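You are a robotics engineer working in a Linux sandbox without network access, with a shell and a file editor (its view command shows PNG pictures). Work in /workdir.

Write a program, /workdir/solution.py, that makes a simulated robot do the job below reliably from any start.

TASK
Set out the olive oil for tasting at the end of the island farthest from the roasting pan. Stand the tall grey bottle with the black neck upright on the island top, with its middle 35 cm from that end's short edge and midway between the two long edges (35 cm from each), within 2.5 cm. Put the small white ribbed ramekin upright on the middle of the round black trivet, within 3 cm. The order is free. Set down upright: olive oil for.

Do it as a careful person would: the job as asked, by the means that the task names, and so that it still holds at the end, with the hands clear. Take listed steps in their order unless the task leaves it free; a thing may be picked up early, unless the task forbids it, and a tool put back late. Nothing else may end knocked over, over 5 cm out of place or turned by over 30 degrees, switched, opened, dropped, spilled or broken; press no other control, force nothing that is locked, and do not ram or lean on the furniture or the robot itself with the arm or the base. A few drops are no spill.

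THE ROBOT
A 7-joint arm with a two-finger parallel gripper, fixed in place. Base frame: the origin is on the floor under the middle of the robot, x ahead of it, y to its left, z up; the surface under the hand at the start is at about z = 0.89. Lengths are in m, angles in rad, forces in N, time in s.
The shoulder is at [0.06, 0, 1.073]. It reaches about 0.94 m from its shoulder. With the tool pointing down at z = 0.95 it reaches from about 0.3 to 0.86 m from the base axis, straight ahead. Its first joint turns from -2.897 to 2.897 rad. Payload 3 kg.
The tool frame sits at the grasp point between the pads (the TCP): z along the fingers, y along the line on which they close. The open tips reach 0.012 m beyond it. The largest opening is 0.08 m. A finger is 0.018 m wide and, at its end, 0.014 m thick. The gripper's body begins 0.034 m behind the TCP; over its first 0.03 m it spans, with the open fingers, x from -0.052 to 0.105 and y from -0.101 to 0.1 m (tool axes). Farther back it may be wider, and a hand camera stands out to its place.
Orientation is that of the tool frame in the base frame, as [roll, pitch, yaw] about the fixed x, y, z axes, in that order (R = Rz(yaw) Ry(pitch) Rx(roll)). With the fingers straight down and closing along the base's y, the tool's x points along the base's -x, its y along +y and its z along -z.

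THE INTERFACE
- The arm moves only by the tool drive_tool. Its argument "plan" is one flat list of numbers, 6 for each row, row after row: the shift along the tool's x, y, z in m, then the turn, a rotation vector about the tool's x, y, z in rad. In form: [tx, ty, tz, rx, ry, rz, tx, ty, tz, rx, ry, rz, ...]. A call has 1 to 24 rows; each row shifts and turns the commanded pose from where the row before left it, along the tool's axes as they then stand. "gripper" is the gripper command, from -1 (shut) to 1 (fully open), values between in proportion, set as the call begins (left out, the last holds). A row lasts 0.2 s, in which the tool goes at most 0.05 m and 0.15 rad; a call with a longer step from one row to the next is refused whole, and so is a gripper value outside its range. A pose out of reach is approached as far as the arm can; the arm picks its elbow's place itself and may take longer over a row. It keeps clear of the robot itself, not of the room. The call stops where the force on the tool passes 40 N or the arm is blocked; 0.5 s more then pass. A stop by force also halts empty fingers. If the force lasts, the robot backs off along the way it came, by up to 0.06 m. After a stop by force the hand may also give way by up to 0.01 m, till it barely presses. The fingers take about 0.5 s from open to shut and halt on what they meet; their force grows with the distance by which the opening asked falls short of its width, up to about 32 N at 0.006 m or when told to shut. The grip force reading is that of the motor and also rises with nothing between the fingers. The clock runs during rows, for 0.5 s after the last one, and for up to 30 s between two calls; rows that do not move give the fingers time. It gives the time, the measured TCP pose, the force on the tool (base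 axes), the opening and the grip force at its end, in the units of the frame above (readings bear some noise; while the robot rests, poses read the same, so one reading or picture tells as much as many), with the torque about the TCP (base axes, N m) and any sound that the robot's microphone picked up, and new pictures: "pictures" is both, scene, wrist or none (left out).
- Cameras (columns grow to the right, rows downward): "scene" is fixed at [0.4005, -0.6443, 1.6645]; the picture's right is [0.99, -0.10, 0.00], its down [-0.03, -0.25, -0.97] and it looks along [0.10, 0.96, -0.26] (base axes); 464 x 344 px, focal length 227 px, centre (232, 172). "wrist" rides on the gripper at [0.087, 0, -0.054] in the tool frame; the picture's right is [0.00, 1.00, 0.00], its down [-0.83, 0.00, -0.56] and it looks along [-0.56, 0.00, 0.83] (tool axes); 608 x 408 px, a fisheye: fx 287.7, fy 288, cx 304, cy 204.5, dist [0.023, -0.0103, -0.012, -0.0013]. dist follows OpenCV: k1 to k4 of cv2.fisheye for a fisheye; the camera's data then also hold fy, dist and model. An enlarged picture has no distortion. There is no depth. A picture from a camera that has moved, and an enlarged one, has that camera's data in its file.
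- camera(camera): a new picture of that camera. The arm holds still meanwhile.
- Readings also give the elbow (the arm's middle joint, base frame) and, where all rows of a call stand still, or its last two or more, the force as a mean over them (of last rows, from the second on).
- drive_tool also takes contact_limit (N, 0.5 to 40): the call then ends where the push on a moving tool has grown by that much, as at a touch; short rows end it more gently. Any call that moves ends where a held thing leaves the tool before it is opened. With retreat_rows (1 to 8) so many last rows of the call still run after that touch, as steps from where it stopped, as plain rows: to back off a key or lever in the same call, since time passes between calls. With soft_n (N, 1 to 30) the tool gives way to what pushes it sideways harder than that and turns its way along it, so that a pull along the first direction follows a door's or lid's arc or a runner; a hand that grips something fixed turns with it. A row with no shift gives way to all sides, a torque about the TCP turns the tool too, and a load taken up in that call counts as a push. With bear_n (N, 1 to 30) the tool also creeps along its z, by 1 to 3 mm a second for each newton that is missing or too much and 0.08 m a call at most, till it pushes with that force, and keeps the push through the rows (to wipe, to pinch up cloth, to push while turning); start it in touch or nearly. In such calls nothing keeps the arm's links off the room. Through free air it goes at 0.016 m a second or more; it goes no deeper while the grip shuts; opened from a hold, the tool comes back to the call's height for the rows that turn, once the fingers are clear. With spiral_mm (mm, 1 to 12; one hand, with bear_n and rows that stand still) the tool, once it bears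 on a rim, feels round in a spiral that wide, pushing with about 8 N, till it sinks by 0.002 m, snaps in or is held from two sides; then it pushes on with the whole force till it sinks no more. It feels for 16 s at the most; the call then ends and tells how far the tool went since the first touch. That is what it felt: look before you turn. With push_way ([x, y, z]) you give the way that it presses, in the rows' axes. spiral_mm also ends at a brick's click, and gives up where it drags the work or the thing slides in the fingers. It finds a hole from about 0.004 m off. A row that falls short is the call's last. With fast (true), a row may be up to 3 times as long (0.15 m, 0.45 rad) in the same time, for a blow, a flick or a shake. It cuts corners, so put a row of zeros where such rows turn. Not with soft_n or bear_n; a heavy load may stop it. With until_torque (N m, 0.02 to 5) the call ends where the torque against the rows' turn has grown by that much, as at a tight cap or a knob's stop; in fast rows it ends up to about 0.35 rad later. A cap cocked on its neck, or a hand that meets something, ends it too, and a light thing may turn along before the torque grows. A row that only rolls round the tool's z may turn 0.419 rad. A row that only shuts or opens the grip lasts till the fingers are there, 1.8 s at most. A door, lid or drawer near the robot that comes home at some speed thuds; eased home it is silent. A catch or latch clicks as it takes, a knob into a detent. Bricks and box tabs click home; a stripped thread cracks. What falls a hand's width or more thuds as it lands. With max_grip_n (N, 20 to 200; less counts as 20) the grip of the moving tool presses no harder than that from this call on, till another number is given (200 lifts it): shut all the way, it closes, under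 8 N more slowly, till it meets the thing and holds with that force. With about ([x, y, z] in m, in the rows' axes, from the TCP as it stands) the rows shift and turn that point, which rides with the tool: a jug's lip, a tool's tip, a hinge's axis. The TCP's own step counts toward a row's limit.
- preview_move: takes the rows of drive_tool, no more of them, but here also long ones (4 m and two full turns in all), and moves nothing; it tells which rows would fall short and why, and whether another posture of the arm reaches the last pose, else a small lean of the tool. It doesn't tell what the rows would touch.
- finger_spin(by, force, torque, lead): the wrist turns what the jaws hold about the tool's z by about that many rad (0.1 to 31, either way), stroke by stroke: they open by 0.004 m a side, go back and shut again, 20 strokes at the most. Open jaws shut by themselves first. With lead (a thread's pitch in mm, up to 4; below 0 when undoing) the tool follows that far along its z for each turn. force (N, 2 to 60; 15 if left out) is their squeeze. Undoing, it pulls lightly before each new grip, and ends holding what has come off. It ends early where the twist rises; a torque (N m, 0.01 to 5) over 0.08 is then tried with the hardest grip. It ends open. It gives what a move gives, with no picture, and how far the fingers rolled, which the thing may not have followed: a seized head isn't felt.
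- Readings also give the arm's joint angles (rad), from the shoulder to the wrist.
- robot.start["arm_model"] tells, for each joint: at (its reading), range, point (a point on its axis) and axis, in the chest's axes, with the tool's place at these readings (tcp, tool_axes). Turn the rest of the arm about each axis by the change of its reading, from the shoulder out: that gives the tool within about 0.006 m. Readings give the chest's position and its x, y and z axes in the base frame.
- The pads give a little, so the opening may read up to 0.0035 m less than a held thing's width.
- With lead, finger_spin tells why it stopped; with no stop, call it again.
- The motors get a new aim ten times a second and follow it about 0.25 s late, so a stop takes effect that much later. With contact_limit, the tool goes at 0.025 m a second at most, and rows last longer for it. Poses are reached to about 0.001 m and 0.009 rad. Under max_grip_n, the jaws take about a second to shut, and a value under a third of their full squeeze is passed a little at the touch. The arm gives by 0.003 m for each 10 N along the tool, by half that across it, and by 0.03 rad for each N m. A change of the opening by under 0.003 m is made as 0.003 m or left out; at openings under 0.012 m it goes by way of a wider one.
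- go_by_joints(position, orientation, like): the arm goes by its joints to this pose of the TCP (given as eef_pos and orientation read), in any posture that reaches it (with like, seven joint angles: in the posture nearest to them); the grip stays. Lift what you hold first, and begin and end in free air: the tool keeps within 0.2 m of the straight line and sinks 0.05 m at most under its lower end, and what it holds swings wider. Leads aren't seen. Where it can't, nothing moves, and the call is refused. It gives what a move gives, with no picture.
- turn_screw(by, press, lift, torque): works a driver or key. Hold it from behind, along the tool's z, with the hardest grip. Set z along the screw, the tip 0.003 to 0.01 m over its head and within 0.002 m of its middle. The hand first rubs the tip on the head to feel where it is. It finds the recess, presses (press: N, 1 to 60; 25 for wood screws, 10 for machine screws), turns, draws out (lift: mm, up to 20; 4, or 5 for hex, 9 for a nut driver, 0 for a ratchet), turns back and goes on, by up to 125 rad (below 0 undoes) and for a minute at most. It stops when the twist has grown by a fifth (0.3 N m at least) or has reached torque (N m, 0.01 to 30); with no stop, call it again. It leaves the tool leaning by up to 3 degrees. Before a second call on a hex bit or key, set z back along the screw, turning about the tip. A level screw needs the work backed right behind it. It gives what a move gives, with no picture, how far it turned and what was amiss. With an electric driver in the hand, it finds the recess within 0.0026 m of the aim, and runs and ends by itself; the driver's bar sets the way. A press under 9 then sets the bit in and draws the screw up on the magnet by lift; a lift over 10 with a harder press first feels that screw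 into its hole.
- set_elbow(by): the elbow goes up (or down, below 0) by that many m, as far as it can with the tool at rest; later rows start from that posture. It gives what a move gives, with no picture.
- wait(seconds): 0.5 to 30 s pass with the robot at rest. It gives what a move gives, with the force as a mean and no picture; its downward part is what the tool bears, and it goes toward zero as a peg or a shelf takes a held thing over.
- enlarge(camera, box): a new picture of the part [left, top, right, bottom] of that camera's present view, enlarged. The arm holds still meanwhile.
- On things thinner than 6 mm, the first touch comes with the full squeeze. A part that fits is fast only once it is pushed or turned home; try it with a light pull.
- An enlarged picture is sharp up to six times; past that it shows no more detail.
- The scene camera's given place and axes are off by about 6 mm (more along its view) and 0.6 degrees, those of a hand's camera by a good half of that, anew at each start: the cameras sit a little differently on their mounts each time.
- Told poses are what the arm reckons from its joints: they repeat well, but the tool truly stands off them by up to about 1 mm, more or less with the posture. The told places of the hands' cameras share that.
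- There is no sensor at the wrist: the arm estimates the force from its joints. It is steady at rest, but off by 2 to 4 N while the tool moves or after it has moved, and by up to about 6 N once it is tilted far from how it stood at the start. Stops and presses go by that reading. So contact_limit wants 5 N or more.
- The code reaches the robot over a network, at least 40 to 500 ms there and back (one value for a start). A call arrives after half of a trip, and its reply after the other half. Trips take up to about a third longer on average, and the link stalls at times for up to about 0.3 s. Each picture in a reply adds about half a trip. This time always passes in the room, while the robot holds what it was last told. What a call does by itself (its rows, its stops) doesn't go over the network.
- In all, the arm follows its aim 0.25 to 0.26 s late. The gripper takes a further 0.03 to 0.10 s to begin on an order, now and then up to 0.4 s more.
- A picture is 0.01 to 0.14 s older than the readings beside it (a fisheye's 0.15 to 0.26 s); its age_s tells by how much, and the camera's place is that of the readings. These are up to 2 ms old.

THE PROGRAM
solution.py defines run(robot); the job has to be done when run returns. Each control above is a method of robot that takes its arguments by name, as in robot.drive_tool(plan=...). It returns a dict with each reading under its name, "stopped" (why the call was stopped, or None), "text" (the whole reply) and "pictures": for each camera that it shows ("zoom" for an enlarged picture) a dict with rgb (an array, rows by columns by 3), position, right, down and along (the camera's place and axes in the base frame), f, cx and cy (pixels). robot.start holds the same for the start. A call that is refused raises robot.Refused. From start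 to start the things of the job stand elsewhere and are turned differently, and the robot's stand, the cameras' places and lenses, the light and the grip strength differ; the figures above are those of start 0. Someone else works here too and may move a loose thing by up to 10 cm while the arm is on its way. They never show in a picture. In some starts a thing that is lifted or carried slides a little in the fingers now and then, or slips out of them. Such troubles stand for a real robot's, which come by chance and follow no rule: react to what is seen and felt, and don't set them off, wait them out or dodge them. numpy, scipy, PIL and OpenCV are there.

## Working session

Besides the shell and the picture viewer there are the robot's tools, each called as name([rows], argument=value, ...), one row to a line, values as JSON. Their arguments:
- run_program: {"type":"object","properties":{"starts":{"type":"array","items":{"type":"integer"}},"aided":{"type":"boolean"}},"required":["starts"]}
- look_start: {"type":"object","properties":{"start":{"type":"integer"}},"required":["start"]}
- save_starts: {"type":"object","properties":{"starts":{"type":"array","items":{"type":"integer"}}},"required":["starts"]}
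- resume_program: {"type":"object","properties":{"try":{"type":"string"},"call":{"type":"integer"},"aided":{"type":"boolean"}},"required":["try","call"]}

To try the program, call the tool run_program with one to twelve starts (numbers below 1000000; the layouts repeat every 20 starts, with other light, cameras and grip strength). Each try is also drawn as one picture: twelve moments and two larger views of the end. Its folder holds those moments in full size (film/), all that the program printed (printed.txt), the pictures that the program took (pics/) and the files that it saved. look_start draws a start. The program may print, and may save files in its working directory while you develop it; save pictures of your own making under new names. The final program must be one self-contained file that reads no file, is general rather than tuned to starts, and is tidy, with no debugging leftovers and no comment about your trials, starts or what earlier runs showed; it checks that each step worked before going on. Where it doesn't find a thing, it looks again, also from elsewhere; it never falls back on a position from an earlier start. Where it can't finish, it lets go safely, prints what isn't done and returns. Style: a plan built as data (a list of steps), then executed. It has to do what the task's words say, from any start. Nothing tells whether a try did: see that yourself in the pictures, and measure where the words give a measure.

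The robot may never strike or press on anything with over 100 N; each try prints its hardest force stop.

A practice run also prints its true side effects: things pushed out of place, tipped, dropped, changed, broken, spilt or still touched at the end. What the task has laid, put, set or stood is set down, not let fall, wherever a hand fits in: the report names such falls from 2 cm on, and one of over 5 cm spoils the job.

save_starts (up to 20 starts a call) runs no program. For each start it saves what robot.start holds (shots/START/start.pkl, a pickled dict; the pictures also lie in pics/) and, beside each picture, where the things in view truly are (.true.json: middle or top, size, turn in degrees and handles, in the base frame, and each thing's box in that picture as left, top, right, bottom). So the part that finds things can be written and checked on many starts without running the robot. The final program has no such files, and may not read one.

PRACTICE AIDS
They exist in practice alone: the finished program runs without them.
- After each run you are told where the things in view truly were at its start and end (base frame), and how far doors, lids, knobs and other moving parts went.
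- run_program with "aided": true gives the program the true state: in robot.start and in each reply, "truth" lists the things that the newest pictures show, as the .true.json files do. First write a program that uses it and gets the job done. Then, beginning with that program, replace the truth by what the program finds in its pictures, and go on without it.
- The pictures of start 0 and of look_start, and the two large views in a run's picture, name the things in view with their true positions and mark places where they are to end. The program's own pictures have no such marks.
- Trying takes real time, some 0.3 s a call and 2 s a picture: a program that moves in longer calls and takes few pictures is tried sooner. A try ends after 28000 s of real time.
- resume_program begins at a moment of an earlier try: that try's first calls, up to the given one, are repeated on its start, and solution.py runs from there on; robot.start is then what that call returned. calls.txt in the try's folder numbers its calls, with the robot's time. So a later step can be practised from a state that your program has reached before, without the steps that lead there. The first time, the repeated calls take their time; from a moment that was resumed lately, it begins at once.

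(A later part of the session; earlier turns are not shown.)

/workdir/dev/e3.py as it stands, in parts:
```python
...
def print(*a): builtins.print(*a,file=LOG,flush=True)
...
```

```bash
cd /workdir && ls && ls dev && cat dev/part1.py
```

```text
dev
pics
runs
shots
solution.py
start0
base.py
cam.py
data.py
e1.py
e2.py
e3.py
mont.py
motion.py
part1.py
vision1.py
vision2.py
"""Sets out the olive oil for tasting.

The hand camera finds the island's end, the bottle, the ramekin and the trivet by matching their
outlines. Each thing is carried just above the surface and watched on the way, so that a slide or
a slip ends with it standing on the top, from where it is taken up anew.

A hand pose is (x, y, z, yaw, lean): yaw turns the downward hand about the vertical, and lean tips
it about the line on which the fingers close. A thing's state is (x, y, height, slope x, slope y):
the middle of its foot, its height over the island top, and how its axis slopes.
"""
from collections import Counter
from dataclasses import dataclass

import cv2
import numpy as np
from scipy.optimize import least_squares
from scipy.spatial.transform import Rotation

# The island and the job.
TOP = 0.89
ISLAND_WIDTH, TRIM = 0.70, 0.034
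INNER = ISLAND_WIDTH / 2 - TRIM
FROM_END = 0.35
TRIVET_HEIGHT = 0.018

# The robot.
UP = np.array([0.0, 0.0, 1.0])
SHOULDER = np.array([0.06, 0.0, 1.073])
UPPER_ARM, FOREARM = 0.3266, 0.3928
WRIST_BACK, WRIST_SIDE = 0.207, 0.088
HAND_BOXES = np.array([[[-0.052, -0.102, -0.13], [0.04, 0.102, -0.034]],
                       [[0.0, -0.035, -0.11], [0.11, 0.035, -0.034]],
                       [[-0.012, -0.06, -0.034], [0.012, 0.06, 0.012]]])
FINGER_BOXES = (((-0.011, 0.011), (-0.002, 0.018), (-0.012, 0.013)),
                ((-0.012, 0.012), (0.004, 0.028), (-0.022, -0.002)),
                ((-0.013, 0.013), (0.0, 0.032), (-0.045, -0.018)))
MOUNT_SPREAD = np.array([0.003] * 3 + [0.005] * 3)
WRIST_TURNS = np.arange(-1.6, 3.41, 0.2)
HIGH = TOP + 0.36


@dataclass(frozen=True)
class Thing:
    """A round thing: its outline, and how it is handled."""
    name: str
    radius: float
    rings: tuple              # (height, radius, arc in degrees from the side that faces the camera)
    sides: tuple              # (from height, to height, radius)
    detail: float             # size of the finest edges worth looking at
    sure: float               # match at which it counts as seen
    grip_height: float = 0.0  # where the TCP goes, over the foot
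    grip_out: float = 0.0     # ... and out from the axis
    opening: float = 0.0      # of the fingers on the way in and out
    leans: tuple = ()         # of the hand, best first
    lift: float = 0.0         # over the surface while carried
    hop: float = 0.0          # carried between two looks
    tolerance: float = 0.0


BOTTLE = Thing("bottle", 0.029,
               rings=((0.002, 0.029, (-80, 80)), (0.208, 0.029, (-130, 130)), (0.231, 0.0143, (-80, 80)),
                      (0.26, 0.0138, (-80, 80)), (0.28, 0.0128, (0, 360))),
               sides=((0.0, 0.208, 0.029), (0.231, 0.26, 0.0143), (0.26, 0.28, 0.013)),
               detail=0.0004, sure=0.28, grip_height=0.255, opening=0.08, leans=(0.35, 0.5, 0.15),
               lift=0.015, hop=0.03, tolerance=0.012)
RAMEKIN = Thing("ramekin", 0.045,
                rings=((0.0455, 0.0447, (60, 300)), (0.045, 0.0398, (-80, 80)), (0.001, 0.042, (-50, 50))),
                sides=(), detail=0.0007, sure=0.36, grip_height=0.031, grip_out=0.041, opening=0.036,
                leans=(0.3, 0.45, 0.15, 0.0, 0.6), lift=0.018, hop=0.04, tolerance=0.015)
TRIVET = Thing("trivet", 0.09, rings=((0.013, 0.0895, (0, 360)), (0.016, 0.082, (0, 360))),
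               sides=(), detail=0.0012, sure=0.30)


class Setback(Exception):
    """A step didn't work."""


# ---------------------------------------------------------------- geometry

def length(v):
    return np.linalg.norm(v, axis=-1)


def unit(v):
    return v / (length(v)[..., None] + 1e-12)


def dot(a, b):
    return np.sum(a * b, axis=-1)


def heading(angle):
    return np.stack([np.cos(angle), np.sin(angle)], axis=-1)


def across(angle):
    return heading(angle + np.pi / 2)


def bearing(point):
    return np.arctan2(point[..., 1] - SHOULDER[1], point[..., 0] - SHOULDER[0])


def grid(xs, ys):
    return np.stack(np.meshgrid(xs, ys), axis=-1)


def at_height(xy, height=0.0):
    return np.concatenate([xy, np.full(np.shape(xy)[:-1] + (1,), TOP + height)], axis=-1)


def tool_axes(pose):
    yaw, lean = pose[..., 3], pose[..., 4]
    x = np.stack([-np.cos(yaw) * np.cos(lean), -np.sin(yaw) * np.cos(lean), np.sin(lean)], axis=-1)
    y = np.stack([-np.sin(yaw), np.cos(yaw), 0 * yaw], axis=-1)
    return np.stack([x, y, np.cross(x, y)], axis=-1)


def raised(pose, by):
    return pose + np.array([0, 0, by, 0, 0])


def sample_path(waypoints, step, turn):
    poses = [waypoints[0]]
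    for a, b in zip(waypoints, waypoints[1:]):
        count = max(length(b[:3] - a[:3]) / step, length(b[3:] - a[3:]) / turn, 1)
        poses.extend(np.linspace(a, b, int(np.ceil(count)) + 1)[1:])
    return np.array(poses)


def arm_joints(poses):
    """Where the hand's hub, the wrist and the (raised) elbow are at these poses."""
    along = tool_axes(poses)[..., 2]
    hub = poses[..., :3] - WRIST_BACK * along
    elbow = SHOULDER
    for _ in range(2):
        back = elbow - hub
        wrist = hub + WRIST_SIDE * unit(back - dot(back, along)[..., None] * along)
        span, ahead = length(wrist - SHOULDER)[..., None], unit(wrist - SHOULDER)
        out = np.clip((UPPER_ARM ** 2 - FOREARM ** 2 + span ** 2) / (2 * span), -UPPER_ARM, UPPER_ARM)
        elbow = SHOULDER + out * ahead + np.sqrt(UPPER_ARM ** 2 - out ** 2) * unit(UP - ahead[..., 2:] * ahead)
    return hub, wrist, elbow


def spare_reach(poses):
    return UPPER_ARM + FOREARM - length(arm_joints(poses)[1] - SHOULDER)


def within_reach(pose):
    """The pose, drawn in toward the shoulder as far as the arm's length demands."""
    pose = pose.copy()
    for _ in range(60):
        if spare_reach(pose) < 0.015:
            pose[:2] -= 0.005 * heading(bearing(pose))
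    return pose


def bottle_gap(poses, foot):
    """The room between the standing bottle and the hand and forearm at these poses."""
    heights = np.linspace(0.02, 0.27, 11)
    points = at_height(foot[:2]) + heights[:, None] * UP
    axes = tool_axes(poses)
    local = (points - poses[..., None, :3]) @ axes
    gaps = [length(local - np.clip(local, low, high)) for low, high in HAND_BOXES]
    hub, wrist, elbow = arm_joints(poses)
    along = axes[..., 2]
    for a, b, radius in ((hub + 0.08 * along, hub - 0.04 * along, 0.06), (hub, wrist, 0.075), (wrist, elbow, 0.085)):
        a, link = a[..., None, :], (b - a)[..., None, :]
        share = np.clip(dot(points - a, link) / dot(link, link), 0, 1)
        gaps.append(length(points - a - share[..., None] * link) - radius)
    return (np.min(gaps, axis=0) - np.where(heights < 0.22, BOTTLE.radius, 0.015)).min(axis=-1)


# ---------------------------------------------------------------- the arm

class Arm:
    def __init__(self, robot):
        self.robot = robot
        self.state = robot.start

    @property
    def axes(self):
        return Rotation.from_euler("xyz", self.state["orientation"]).as_matrix()

    @property
    def pose(self):
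        """The hand's pose, with the yaw counted within the range of the last joint."""
        position, axes = np.array(self.state["eef_pos"]), self.axes
        middle = bearing(position) + np.pi / 4
        yaw = middle + (np.arctan2(-axes[0, 1], axes[1, 1]) - middle + np.pi) % (2 * np.pi) - np.pi
        return np.array([*position, yaw, np.arctan2(axes[2, 0], -axes[2, 2])])

    @property
    def opening(self):
        return self.state["gripper_width"]

    def rows(self, poses):
        position, axes, rows = self.pose[:3], self.axes, []
        for pose, next_axes in zip(poses, tool_axes(poses)):
            rows += [*(axes.T @ (pose[:3] - position)), *Rotation.from_matrix(axes.T @ next_axes).as_rotvec()]
            position, axes = pose[:3], next_axes
        return [float(value) for value in rows]

    def can_follow(self, waypoints):
        poses = sample_path([self.pose, *waypoints], step=1.0, turn=1.2)[1:]
        try:
            return "would fall short" not in self.robot.preview_move(plan=self.rows(poses))
        except self.robot.Refused:
            return False

    def move(self, waypoints, step=0.035, turn=0.12, **options):
        """Goes through the waypoints in straight lines, and tells whether it got there."""
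        poses = sample_path([self.pose, *waypoints], step, turn)[1:]
        for first in range(0, len(poses), 24):
            part = poses[first:first + 24]
            self.state = self.robot.drive_tool(plan=self.rows(part), **options)
            miss = self.pose - part[-1]
            if self.state["stopped"] or length(miss[:3]) > 0.008 or length(miss[3:]) > 0.06:
                return False
        return True

    def feel_down(self, depth):
        """Lowers the hand slowly, and tells whether it touched something on the way."""
        self.move([raised(self.pose, -depth)], step=0.004, contact_limit=5)
        return bool(self.state["stopped"])

    def set_fingers(self, opening):
        self.state = self.robot.drive_tool(plan=[0.0] * 6, gripper=opening / 0.04 - 1)


# ---------------------------------------------------------------- pictures

class View:
    """A picture of the fisheye hand camera. mount is the shared correction of the camera's told place."""

    def __init__(self, picture, mount, arm):
        self.picture, self.mount = picture, mount
        self.told_axes = np.stack([picture["right"], picture["down"], picture["along"]], axis=1)
        self.focal = np.array([picture["f"], picture["fy"]])
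        self.middle = np.array([picture["cx"], picture["cy"]]) - 0.5
        self.rgb = cv2.GaussianBlur(picture["rgb"].astype(np.float32), (0, 0), 0.8)
        self.clear = np.zeros(self.rgb.shape[:2], np.float32)
        self.crests, self.fields = {}, {}
        self.mask_hand(arm)

    def distort(self, angle):
        k, square = self.picture["dist"], angle * angle
        return angle * (1 + square * (k[0] + square * (k[1] + square * (k[2] + square * k[3]))))

    def placed(self, mount=None):
        mount = self.mount if mount is None else mount
        return (self.picture["position"] + self.told_axes @ mount[:3],
                self.told_axes @ Rotation.from_rotvec(mount[3:]).as_matrix())

    def project(self, points):
        position, axes = self.placed()
        local = (points - position) @ axes
        sideways = np.hypot(local[..., 0], local[..., 1]) + 1e-9
        scale = self.distort(np.minimum(np.arctan2(sideways, local[..., 2]), 1.4)) / sideways
        return (self.middle + self.focal * local[..., :2] * scale[..., None]).astype(np.float32)

    def on_top(self, pixels, mount):
        """Where the rays through these pixels meet the island top."""
        position, axes = self.placed(mount)
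        flat, angles = (pixels - self.middle) / self.focal, np.linspace(0, 1.3, 200)
        angle = np.interp(length(flat), self.distort(angles), angles)[..., None]
        rays = np.concatenate([unit(flat) * np.sin(angle), np.cos(angle)], axis=-1) @ axes.T
        return (position + rays * (TOP - position[2]) / rays[..., 2:])[..., :2]

    def sample(self, image, points):
        pixels = self.project(points)
        return cv2.remap(image, pixels[..., 0], pixels[..., 1], cv2.INTER_LINEAR)

    def hide(self, points):
        """Leaves out what these points enclose in the picture."""
        cv2.fillConvexPoly(self.clear, cv2.convexHull(self.project(points).astype(np.int32)), 0)
        self.fields.clear()

    def hide_thing(self, thing, state):
        foot, axis = state[:3] + TOP * UP, unit(np.append(state[3:], 1.0))
        circle = np.cross(axis, np.pad(heading(np.linspace(0, 2 * np.pi, 24)), ((0, 0), (0, 1))))
        self.hide(np.vstack([foot + height * axis + (radius + 0.004) * circle for height, radius, _ in thing.rings]))

    def mask_hand(self, arm):
        height, width = self.clear.shape
        tcp, tool = arm.pose[:3], arm.axes
        cv2.circle(self.clear, (width // 2, height // 2), width // 2 - 10, 1, -1)
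        self.clear[:3] = self.clear[-3:] = 0
        for side in (-1, 1):
            for xs, ys, zs in FINGER_BOXES:
                self.hide(tcp + np.array([[x, side * (y + arm.opening / 2), z] for x in xs for y in ys for z in zs]) @ tool.T)
        body = tcp + np.array([[0.018, y, -0.032] for y in np.linspace(-0.13, 0.13, 21)]) @ tool.T
        cv2.fillPoly(self.clear, [np.vstack([self.project(body), [[width, height], [0, height]]]).astype(np.int32)], 0)

    def edge_crests(self, scale):
        """Thinned edges as (cos, sin) of twice their direction, nearly free of their contrast."""
        if scale not in self.crests:
            tone = np.log(cv2.GaussianBlur(self.picture["rgb"].astype(np.float32), (0, 0), 0.8 * scale) + 15)
            gx, gy = cv2.Sobel(tone, cv2.CV_32F, 1, 0), cv2.Sobel(tone, cv2.CV_32F, 0, 1)
            energy, cos2, sin2 = dot(gx, gx) + dot(gy, gy), dot(gx, gx) - dot(gy, gy), 2 * dot(gx, gy)
            pixels = grid(np.arange(energy.shape[1]), np.arange(energy.shape[0]))
            normal = heading(np.arctan2(sin2, cos2) / 2)
            beside = [cv2.remap(energy, (pixels + s * normal).astype(np.float32), None, cv2.INTER_LINEAR) for s in (-1, 1)]
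            weight = (energy >= np.maximum(*beside)) / (energy + 6 * np.median(energy[self.clear > 0]) + 1e-9)
            self.crests[scale] = np.dstack([cos2 * weight, sin2 * weight]).astype(np.float32)
        return self.crests[scale]

    def edge_field(self, scale, blur):
        if (scale, blur) not in self.fields:
            edges = cv2.GaussianBlur(self.edge_crests(scale) * self.clear[..., None], (0, 0), scale * blur)
            self.fields[scale, blur] = np.dstack([2.2 * scale * blur * edges, self.clear])
        return self.fields[scale, blur]


# ---------------------------------------------------------------- finding the island

@dataclass
class Island:
    """The middle of the short edge in reach, and the way that the island runs from there."""
    end: np.ndarray
    angle: float

    def to_base(self, local):
        return self.end + np.asarray(local) @ np.stack([heading(self.angle), across(self.angle)])

    def to_local(self, xy):
        return (xy - self.end) @ np.stack([heading(self.angle), across(self.angle)], axis=1)


def trim_step(view, points, inward):
    """How clearly the wooden trim gives way to the dark top at these points, going inward."""
    sides = [at_height(points + shift * inward) for shift in (-0.007, 0.007)]
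    outer, inner = (view.sample(view.rgb, side) for side in sides)
    seen = np.minimum(*(view.sample(view.clear, side) for side in sides)) > 0.99
    warmer = (outer[..., 0] - outer[..., 2]) - (inner[..., 0] - inner[..., 2])
    return warmer / (outer[..., 0] + 20) * (outer[..., 0] > 1.4 * inner[..., 0]) * seen


def rough_island(views):
    """Lets the trim's edge points vote for two long edges and the short one; None if one is missing."""
    cell = 0.008
    plane = SHOULDER[:2] + grid(*[np.arange(-1.2, 1.2, cell)] * 2)
    points, normals = [], []
    for view in views:
        flat = view.sample(view.rgb, at_height(plane))
        warmth = cv2.GaussianBlur(flat[..., 0] - flat[..., 2], (0, 0), 1)
        inward = -unit(np.dstack([cv2.Sobel(warmth, cv2.CV_32F, 1, 0), cv2.Sobel(warmth, cv2.CV_32F, 0, 1)]))
        hits = trim_step(view, plane, inward) > 0.25
        points.append(plane[hits])
        normals.append(inward[hits])
    points, normals = np.vstack(points), np.vstack(normals)
    bins = np.arange(-1.6, 1.6, cell)

    def votes(values):
        return np.convolve(np.histogram(values, bins)[0], [1, 1, 1], "same")

    best, island = 0, None
    for angle in np.radians(np.arange(360)):
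        u, v, facing = points @ heading(angle), points @ across(angle), normals @ across(angle)
        both_long = votes(v[facing > 0.97] + INNER) * votes(v[facing < -0.97] - INNER)
        middle = bins[np.argmax(both_long)] + cell / 2
        on_long = (np.abs(np.abs(v - middle) - INNER) < 2 * cell) & (np.abs(facing) > 0.97)
        if both_long.max() < 1000 or not on_long.any():
            continue
        at_end = (u < np.percentile(u[on_long], 2) + 0.03) & (np.abs(v - middle) < INNER)
        short = votes(u[at_end & (normals @ heading(angle) > 0.97)] - TRIM)
        if short.max() > 25 and both_long.max() * short.max() > best:
            best = both_long.max() * short.max()
            island = Island((bins[np.argmax(short)] + cell / 2) * heading(angle) + middle * across(angle), angle)
    return island


def trim_marks(view, island):
    """Pixels on the trim's inner edge, each with its place and normal on the island and its uncertainty."""
    lengthwise, crosswise = np.arange(0.06, 1.2, 0.015), np.arange(-0.29, 0.3, 0.012)
    local = np.vstack([grid(lengthwise, [-INNER])[0], grid(lengthwise, [INNER])[0], grid([TRIM], crosswise)[:, 0]])
    inward = np.repeat([[0, 1], [0, -1], [1, 0]], [len(lengthwise)] * 2 + [len(crosswise)], axis=0)
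    lines = island.to_base(local[:, None] + np.arange(-0.025, 0.025, 0.0005)[:, None] * inward[:, None])
    normal = island.to_base(inward) - island.end
    red = cv2.GaussianBlur(view.sample(view.rgb, at_height(lines))[..., 0], (0, 0), 3, sigmaY=0.01)
    fall = -np.gradient(red, axis=1) * (trim_step(view, lines, normal[:, None]) > 0.2)
    peak = fall.max(axis=1)
    weights = np.clip(fall - 0.6 * peak[:, None], 0, None) + 1e-9
    found = (weights[..., None] * lines).sum(axis=1) / weights.sum(axis=1)[:, None]
    pixels = view.project(at_height(found))
    along, over = (view.project(at_height(found + 0.002 * way)) - pixels for way in (normal[:, ::-1] * [1, -1], normal))
    pixel_size = 0.002 / (np.abs(dot(over, unit(along)[:, ::-1] * [1, -1])) + 1e-6)
    keep = peak > 0
    return pixels[keep], local[keep], inward[keep], np.hypot(0.0007, 0.7 * pixel_size[keep])


def fit_island(views, island, mount):
    """Fits the island's edges and the camera's mounting error together, and returns both."""
    marks = [(view, *trim_marks(view, island)) for view in views]

    def misfit(x):
        trial = Island(x[:2], x[2])
        return np.concatenate([x[3:] / MOUNT_SPREAD] + [
            dot(trial.to_local(view.on_top(pixels, x[3:])) - local, inward) / spread
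            for view, pixels, local, inward, spread in marks])

    x = least_squares(misfit, [*island.end, island.angle, *mount], loss="soft_l1", x_scale=0.01).x
    return Island(x[:2], x[2]), x[3:]


class Clutter:
    """The other things that lie on this end of the island: whatever is bright from most sides."""
    CELL = 0.005

    def __init__(self, views, island):
        self.island = island
        local = grid(np.arange(0, 1.2, self.CELL), np.arange(-0.35, 0.35, self.CELL))
        points = at_height(island.to_base(local), 0.035)
        inside = (local[..., 0] > TRIM + 0.025) & (np.abs(local[..., 1]) < INNER - 0.025)
        seen, bright, gaudy = np.zeros((3,) + inside.shape)
        for view in views:
            colour, clear = view.sample(view.rgb, points), inside & (view.sample(view.clear, points) > 0.99)
            if clear.any():
                value = colour.max(axis=-1)
                light = clear & (value > 1.6 * np.median(value[clear]))
                seen, bright = seen + clear, bright + light
                gaudy += light & (colour.min(axis=-1) < 0.5 * value)
        taken = cv2.morphologyEx(((bright >= 2) & (bright > 0.6 * seen)).astype(np.uint8), cv2.MORPH_OPEN, np.ones((2, 2)))
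        self.distances = cv2.distanceTransform(1 - taken, cv2.DIST_L2, 5) * self.CELL
        self.holds_pan = np.sum((gaudy > 0.5 * seen) & (local[..., 0] < 0.8)) * self.CELL ** 2 > 0.05

    def distance(self, xy):
        cells = np.rint((self.island.to_local(xy) + [0, 0.35]) / self.CELL).astype(int)
        cells = np.clip(cells, 0, np.array(self.distances.shape[::-1]) - 1)
        return self.distances[cells[..., 1], cells[..., 0]]


# ---------------------------------------------------------------- finding the things

def outline(thing, states, eye):
    """The lines that the thing shows to a camera at eye, for each of the states."""
    foot = (states[:, :3] + TOP * UP)[:, None]
    axis = unit(np.column_stack([states[:, 3:], np.ones(len(states))]))[:, None]
    to_eye = eye - foot - dot(eye - foot, axis)[..., None] * axis
    front = unit(to_eye)
    side = np.cross(axis, front)

    def point(height, radius, angle):
        return foot + height * axis + radius * (np.cos(angle) * front + np.sin(angle) * side)

    lines = []
    for height, radius, (start, end) in thing.rings:
        angles = np.radians(np.linspace(start, end, 2 + (end - start) // (12 if radius > 0.035 else 25)))
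        lines.append(point(height, radius, angles[:, None]))
    for low, high, radius in thing.sides:
        heights = np.linspace(low, high, 3 + int((high - low) / 0.025))[:, None]
        graze = np.arccos(np.minimum(radius / length(to_eye)[..., None], 1))
        lines += [point(heights, radius, graze), point(heights, radius, -graze)]
    return lines


def match(view, thing, states, scale, blur):
    """For each state, the shares of its outline that lie on edges and that are in view."""
    field = view.edge_field(scale, blur)
    agree, seen, total = 0, 0, 0
    for line in outline(thing, states, view.placed()[0]):
        pixels = view.project(line)
        step = np.diff(pixels, axis=1)
        middle = pixels[:, 1:] - step / 2
        found = cv2.remap(field, middle[..., 0], middle[..., 1], cv2.INTER_LINEAR)
        weight = np.sqrt(length(step))
        tx, ty = np.moveaxis(unit(step), -1, 0)
        agree = agree + dot(weight, (ty * ty - tx * tx) * found[..., 0] - 2 * tx * ty * found[..., 1])
        seen, total = seen + dot(weight, found[..., 2]), total + weight.sum(axis=-1)
    return np.array([agree, seen]) / (total + 1e-9)


def score(views, thing, states, blur):
    agree, seen = 0, 0
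    centre = states[:, :3].mean(axis=0) + (TOP + thing.grip_height) * UP
    for view in views:
        scale = int(np.clip(round(thing.detail * view.focal[0] / length(centre - view.placed()[0])), 1, 4))
        shares = np.hstack([match(view, thing, states[k:k + 4000], scale, blur) for k in range(0, len(states), 4000)])
        agree, seen = agree + shares[0], seen + shares[1]
    return agree / (seen + 0.25)


def refine(views, thing, state, moves, blur=2.5):
    """The best match within the given rows of moves from state, and its score."""
    offsets = np.random.default_rng(0).uniform(-1, 1, (12 ** len(moves), len(moves))) @ moves
    offsets[0] = 0
    for size, share in ((1.0, 1.0), (0.45, 0.6), (0.2, 0.4), (0.08, 0.4)):
        states = state + size * offsets
        scores = score(views, thing, states, share * blur)
        state = states[np.argmax(scores)]
    return state, scores.max()


def search(views, thing, states):
    """The best match among and near these states, and its score."""
    scores, found = score(views, thing, states, 2.5), []
    for _ in range(6):
        best = states[np.argmax(scores)]
        found.append(refine(views, thing, best, 0.004 * np.eye(5)[:2]))
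        scores[length(states[:, :2] - best[:2]) < 0.012] = -1
    return max(found, key=lambda pair: pair[1])


class Hold:
    """How a thing sat in the fingers when they shut on it."""

    def __init__(self, thing, pose, foot):
        self.thing = thing
        self.ahead, self.aside = dot(foot[:2] - pose[:2], np.array([heading(pose[3]), across(pose[3])]))

    def offset(self, yaw):
        return np.append(self.ahead * heading(yaw) + self.aside * across(yaw), -self.thing.grip_height)

    def pose_for(self, xy, height, yaw, lean):
        return np.array([*(at_height(xy, height) - self.offset(yaw)), yaw, lean])

    def measure(self, view, pose):
        """The held thing's state, how far it has slid down, and how well that matches the picture."""
        offset = self.offset(pose[3])
        unslid = np.array([*(pose[:3] + offset - TOP * UP), 0, 0])
        swings = [np.array([*np.cross(spin, offset), *np.cross(spin, UP)[:2]]) for spin in 0.13 * np.eye(3)[:2]]
        slide = np.array([0, 0, -0.016, 0, 0])
        state, quality = refine([view], self.thing, unslid + 0.7 * slide, np.array([slide, *swings]), blur=4.0)
        return state, unslid[2] - state[2] - offset[:2] @ state[3:], quality
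```

```bash
cd /workdir && cat dev/e3.py && cat dev/data.py && cat dev/mont.py
```

```text
import pickle, builtins
LOG=open('log.txt','w')
def print(*a): builtins.print(*a,file=LOG,flush=True)
def run(robot):
    arm=Arm(robot); T={}; shots=[]
    def note(o):
        for t in o.get('truth',[]): T[t['name']]=t
    def P(n):
        t=T[n]; return np.array(t.get('centre',t.get('top')))
    def look(tag,cam='wrist'):
        o=robot.camera(camera=cam); note(o)
        shots.append(dict(tag=tag,pic=o['pictures'][cam],pose=arm.pose,axes=arm.axes,truth=dict(T),seen=[t['name'] for t in o['truth']],w=arm.opening,state={k:v for k,v in arm.state.items() if k not in('pictures','truth')}))
    def say(tag,n):
        t=T[n]; print(tag,'t',arm.state['t'],np.round(arm.pose,3),'w',arm.opening,'F',arm.state['ft_force'],'|',t['centre'],t['tilt'],t['foot_top_z'])
    note(robot.start)
    for c in('scene','wrist'): shots.append(dict(tag='start_'+c,pic=robot.start['pictures'][c],pose=arm.pose,axes=arm.axes,truth=dict(T),w=arm.opening))
    def lookout(az,rad,z,rel,lean): return np.array([*(SHOULDER[:2]+rad*heading(az)),z,az+rel,lean])
    try:
        p=arm.pose
        if p[2]<HIGH: arm.move([raised(p,HIGH-p[2])])
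        az=np.clip(bearing(p),0.6,1.1)
        l=lookout(az,0.47,1.38,0,0.1); m=l.copy(); m[2]=max(arm.pose[2],1.28); m[3:]=arm.pose[3:]
        arm.move([m,l]); look('first')
        isl=T['island near end']; ya=np.radians(isl['yaw']+90); u=heading(ya); v=heading(ya+np.pi/2)
        goal=np.array(isl['top'][:2])-0.07*u-0.10*v; org=goal-0.35*u
        a0=bearing(org+0.25*u-0.15*v); a1=bearing(org+0.7*u-0.2*v)
        arm.move([lookout(a1,0.52,1.34,0,0.1)]); look('v1')
        arm.move([lookout(a1,0.55,1.36,np.pi,0.5)]); look('v2')
        arm.move([lookout(min(a0,1.25),0.52,1.36,np.pi,0.45)]); look('v3')
        def travel(to,avoid):
            here=arm.pose
            def top(p):
                q=p.copy(); q[2]=max(p[2],HIGH)
                while spare_reach(q)<0.03: q[:2]-=0.01*heading(bearing(q))
                return q
            for way in ([to],[top(here),top(to),to]):
                s=sample_path([here,*way])
                if avoid is not None and bottle_gap(s,avoid).min()>0.04 or len(way)>1: return arm.move(way)
        def bottle():
            n='olive oil bottle'
            for attempt in range(10):
                b=P(n)
                for lean,rel in [(0.35,np.pi),(0.35,2.4),(0.25,np.pi),(0.35,1.6)]:
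                    g=np.array([*b[:2],TOP+0.255,bearing(b)+rel,lean]); e=np.array([*goal,TOP+0.255,bearing(goal)+np.pi,lean])
                    if arm.can_follow([raised(g,0.10),g,raised(e,0.015),raised(e,0.06)]): break
                print('bottle grasp',lean,rel)
                travel(raised(g,0.10),None); look('b_hover')
                for k in range(3):
                    g[:2]=P(n)[:2]; arm.move([raised(g,0.10)]); arm.move([raised(g,0.055)]); look('b_near')
                    if np.linalg.norm(P(n)[:2]-g[:2])<0.003: break
                    print('moved')
                arm.move([g],step=0.005,contact_limit=6); look('b_at'); say('at',n)
                arm.grip(0); look('b_grip'); say('grip',n)
                ok=arm.move([raised(g,0.015)],step=0.004); look('b_lift'); say('lift',n)
                for q in sample_path([arm.pose,raised(e,0.015)],0.07,0.3)[1:]:
                    ok=ok and arm.move([q],step=0.005,turn=0.03,contact_limit=6); look('b_carry'); say('carry',n)
                    if not ok or T[n]['foot_top_z'][0]<0.897: ok=False; break
                arm.move([raised(arm.pose,-0.025)],step=0.004,contact_limit=5); look('b_down'); say('down',n)
                arm.grip(0.08); arm.move([raised(arm.pose,0.06)],step=0.015); look('b_after'); say('after',n)
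                q=raised(arm.pose,0.05); q[:2]-=0.05*heading(bearing(q)); arm.move([q])
                if ok: break
        def ramekin():
            n='ramekin'
            for attempt in range(10):
                r=P(n); t=P('trivet'); b=P('olive oil bottle')
                def pinch(c,z,rel,lean,side):
                    yaw=bearing(c)+rel
                    return np.array([*(c[:2]+side*0.041*heading(yaw+np.pi/2)),z+0.031,yaw,lean])
                best=None
                for lean in (0,0.15,0.3,0.45,0.6):
                    for side in (1,-1):
                        es=[pinch(t,TOP+0.018,rel,lean,side) for rel in np.arange(-1.6,3.4,0.2)]
                        e=max(es,key=lambda e:spare_reach(raised(e,0.05)))
                        sr=spare_reach(raised(e,0.05))
                        for rel in np.arange(-1.6,3.4,0.2):
                            g=pinch(r,TOP,rel,lean,side)
                            gap=bottle_gap(sample_path([raised(g,0.12),g,raised(e,0.02)],0.04,0.3),b).min()
                            sc=min(gap,0.08)*3+min(sr,0.03)*10-0.1*lean-0.01*abs(g[3]-e[3])
                            if best is None or sc>best[0]: best=(sc,gap,sr,rel,lean,side,e[3]-bearing(t))
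                print('ramekin grasp',np.round(best,3)); _,_,_,rel,lean,side,rel2=best
                g=pinch(r,TOP,rel,lean,side)
                arm.grip(0.036)
                travel(raised(g,0.12),b); look('r_hover')
                for k in range(3):
                    r=P(n); g=pinch(r,TOP,rel,lean,side); arm.move([raised(g,0.12)]); arm.move([raised(g,0.05)]); look('r_near')
                    if np.linalg.norm(P(n)[:2]-r[:2])<0.003: break
                    print('moved')
                arm.move([g],step=0.005,contact_limit=6); look('r_at'); say('at',n)
                arm.grip(0); look('r_grip'); say('grip',n)
                ok=arm.move([raised(g,0.018)],step=0.005); look('r_lift'); say('lift',n)
                for k in range(20):
                    e=raised(pinch(P('trivet'),TOP+0.018,rel2,lean,side),0.014)
                    far=np.linalg.norm(P(n)[:2]-P('trivet')[:2])>0.22
                    if far: e[2]-=0.014
                    else: arm.move([raised(arm.pose,e[2]-arm.pose[2])],step=0.005)
                    path=sample_path([arm.pose,e],0.07,0.4)
                    ok=ok and arm.move([path[1]],step=0.015,turn=0.08); look('r_carry'); say('carry',n)
                    ok=ok and T[n]['foot_top_z'][0]>arm.pose[2]-0.031-0.011
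                    if not ok or len(path)==2: break
                if arm.opening>0.002: arm.move([raised(arm.pose,-0.03)],step=0.004,contact_limit=5); look('r_down'); say('down',n)
                arm.grip(0.036); arm.move([raised(arm.pose,0.05)],step=0.012); look('r_after'); say('after',n)
                q=raised(arm.pose,0.08); q[:2]-=0.06*heading(bearing(q)); arm.move([q]); look('r_after2')
                if ok: break
        shots[0]['island']=(org,ya)
        if np.linalg.norm(P('ramekin')[:2]-goal)<0.14:
            ramekin(); arm.grip(0.08); travel(lookout(0.9,0.5,1.3,np.pi,0.4),None); bottle()
        else: bottle(); ramekin()
        builtins.print('RESULT',np.round(P('olive oil bottle')[:2]-goal,3),np.round(P('ramekin')[:2]-P('trivet')[:2],3))
    finally:
        pickle.dump(shots,open('shots.pkl','wb'))
import pickle,glob,sys,time,types
sys.path.insert(0,'/workdir/dev')
from mont import mont
np.set_printoptions(precision=3,suppress=True,linewidth=170)
def runs(pat='runs/00[45]_start*/shots.pkl'):
    for f in sorted(glob.glob(pat)):
        S=pickle.load(open(f,'rb'))
        isl=[s['truth']['island near end'] for s in S if 'island near end' in s['truth']][0]
        ya=np.radians(isl['yaw']+90); org=np.array(isl['top'][:2])-0.42*heading(ya)-0.10*heading(ya+np.pi/2)
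        yield f.split('/')[1],[s for s in S if s['tag']!='start_scene'],Island(org,ya)
def mk(s,mount): return View(s['pic'],mount,types.SimpleNamespace(pose=s['pose'],axes=s['axes'],opening=s['w']))
def tp(s,n):
    t=s['truth'][n]; return np.array(t.get('centre',t.get('top')))
def st(xy,h=0): return np.column_stack([xy,np.tile([h,0,0],(len(xy),1))])
import sys,pickle,numpy as np,cv2
def mont(ims,cols,path,scale=1.0,labels=None):
    ims=[cv2.resize(np.ascontiguousarray(i),None,fx=scale,fy=scale,interpolation=cv2.INTER_AREA) if scale!=1 else np.ascontiguousarray(i) for i in ims]
    ims=[i if i.ndim==3 else np.dstack([i]*3) for i in ims]
    h=max(i.shape[0] for i in ims); w=max(i.shape[1] for i in ims); rows=-(-len(ims)//cols)
    M=np.zeros((rows*h,cols*w,3),np.uint8)
    for k,i in enumerate(ims):
        M[k//cols*h:k//cols*h+i.shape[0],k%cols*w:k%cols*w+i.shape[1]]=i
        if labels: cv2.putText(M,str(labels[k]),(k%cols*w+4,k//cols*h+14),0,0.5,(0,255,0),1)
    cv2.imwrite(path,M[...,::-1])
if __name__=='__main__':
    S=pickle.load(open(sys.argv[1],'rb')); tags=sys.argv[2].split(',')
    S=[s for s in S if s['tag'] in tags]
    mont([s['pic']['rgb'] for s in S],int(sys.argv[3]),'/tmp/m.png',labels=[s['tag'] for s in S])
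```

View /workdir/start0/pics/000_scene.png

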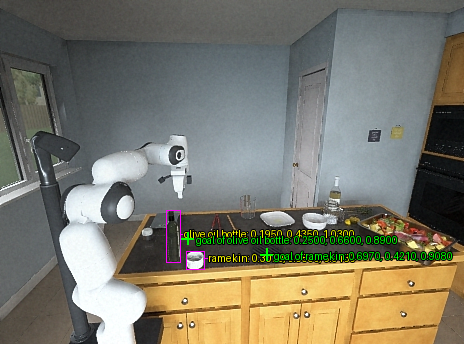

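```bash
cd /workdir && ls runs && nproc && free -g && python -c "
import pickle,glob
f=sorted(glob.glob('runs/005_start*/shots.pkl'))[0]
S=pickle.load(open(f,'rb'))
print(f,[s['tag'] for s in S])
print(S[5]['truth'])
print(S[5]['state'])
print({k:v for k,v in S[5]['pic'].items() if k!='rgb'})
"
```

```text
002_start4
003_start8
004_start2
004_start9
005_start0
005_start1
005_start12
005_start15
005_start16
005_start19
005_start3
005_start5
005_start6
005_start7
2
               total        used        free      shared  buff/cache   available
Mem:               3           0           3           0           0           3
Swap:              0           0           0
runs/005_start0/shots.pkl ['start_scene', 'start_wrist', 'first', 'v1', 'v2', 'v3', 'b_hover', 'b_near', 'b_at', 'b_grip', 'b_lift', 'b_carry', 'b_carry', 'b_carry', 'b_carry', 'b_down', 'b_after', 'r_hover', 'r_near', 'r_at', 'r_grip', 'r_lift', 'r_carry', 'r_carry', 'r_carry', 'r_carry', 'r_carry', 'r_carry', 'r_down', 'r_after', 'r_after2']
{'olive oil bottle': {'name': 'olive oil bottle', 'centre': [0.195, 0.435, 1.03], 'size': [0.058, 0.058, 0.28], 'yaw': 151.0, 'tilt': 0, 'foot_top_z': [0.89, 1.17]}, 'island near end': {'name': 'island near end', 'top': [0.32, 0.76, 0.89], 'size': [0.44, 0.76], 'yaw': -90.0}, 'ramekin': {'name': 'ramekin', 'centre': [0.307, 0.383, 0.913], 'size': [0.09, 0.088, 0.046], 'yaw': -173.0, 'tilt': 0, 'foot_top_z': [0.89, 0.936]}, 'trivet': {'name': 'trivet', 'top': [0.697, 0.421, 0.908], 'size': [0.122, 0.122], 'yaw': 123.0}}
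{'stopped': None, 'text': "t: 14.2\neef_pos: [0.2254, 0.495, 1.3603]\norientation: [-3.142, -0.445, 1.244]\nft_force: [1.7, 2.5, 0.4]\nwrist_torque: [-0.35, 0.18, 0.16]\ngripper_width: 0.08\ngrip_force: 0.0\njoint angles: [1.368, -0.328, -0.094, 1.824, -0.047, 1.201, -3.105]\nelbow: [0.063, -0.025, 1.3989]\njoints allow a turn about the tool's z of: [5.411, -0.524]\nchest position: [-0.0, -0.0002, 1.0732]\nchest axes: [[1.0, 0.0, 0.0], [0.0, 1.0, 0.0], [0.0, 0.0, 1.0]]", 't': 14.2, 'eef_pos': [0.2254, 0.495, 1.3603], 'orientation': [-3.142, -0.445, 1.244], 'ft_force': [1.7, 2.5, 0.4], 'wrist_torque': [-0.35, 0.18, 0.16], 'gripper_width': 0.08, 'grip_force': 0.0, 'joint angles': [1.368, -0.328, -0.094, 1.824, -0.047, 1.201, -3.105], 'elbow': [0.063, -0.025, 1.3989], "joints allow a turn about the tool's z of": [5.411, -0.524], 'chest position': [-0.0, -0.0002, 1.0732], 'chest axes': [[1.0, 0.0, 0.0], [0.0, 1.0, 0.0], [0.0, 0.0, 1.0]]}
{'position': array([0.243 , 0.5466, 1.4451]), 'right': array([ 9.471e-01, -3.210e-01, -2.000e-04]), 'down': array([-0.3173, -0.9363,  0.1508]), 'along': array([-0.0486, -0.1427, -0.9885]), 'f': 287.7, 'cx': 304.0, 'cy': 204.5, 'fy': 288.0, 'dist': array([ 0.023 , -0.0103, -0.012 , -0.0013]), 'model': 'fisheye', 'age_s': 0.198}
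```

```bash
cd /workdir && python dev/mont.py runs/005_start0/shots.pkl first,v1,v2,v3,b_hover,b_near,b_at,b_down,b_after,r_hover,r_near,r_at,r_down,r_after,r_after2 3 && python -c "
import cv2
i=cv2.imread('/tmp/m.png'); cv2.imwrite('/tmp/m.png',cv2.resize(i,None,fx=0.75,fy=0.75,interpolation=cv2.INTER_AREA))"
```

```text
(no output)
```

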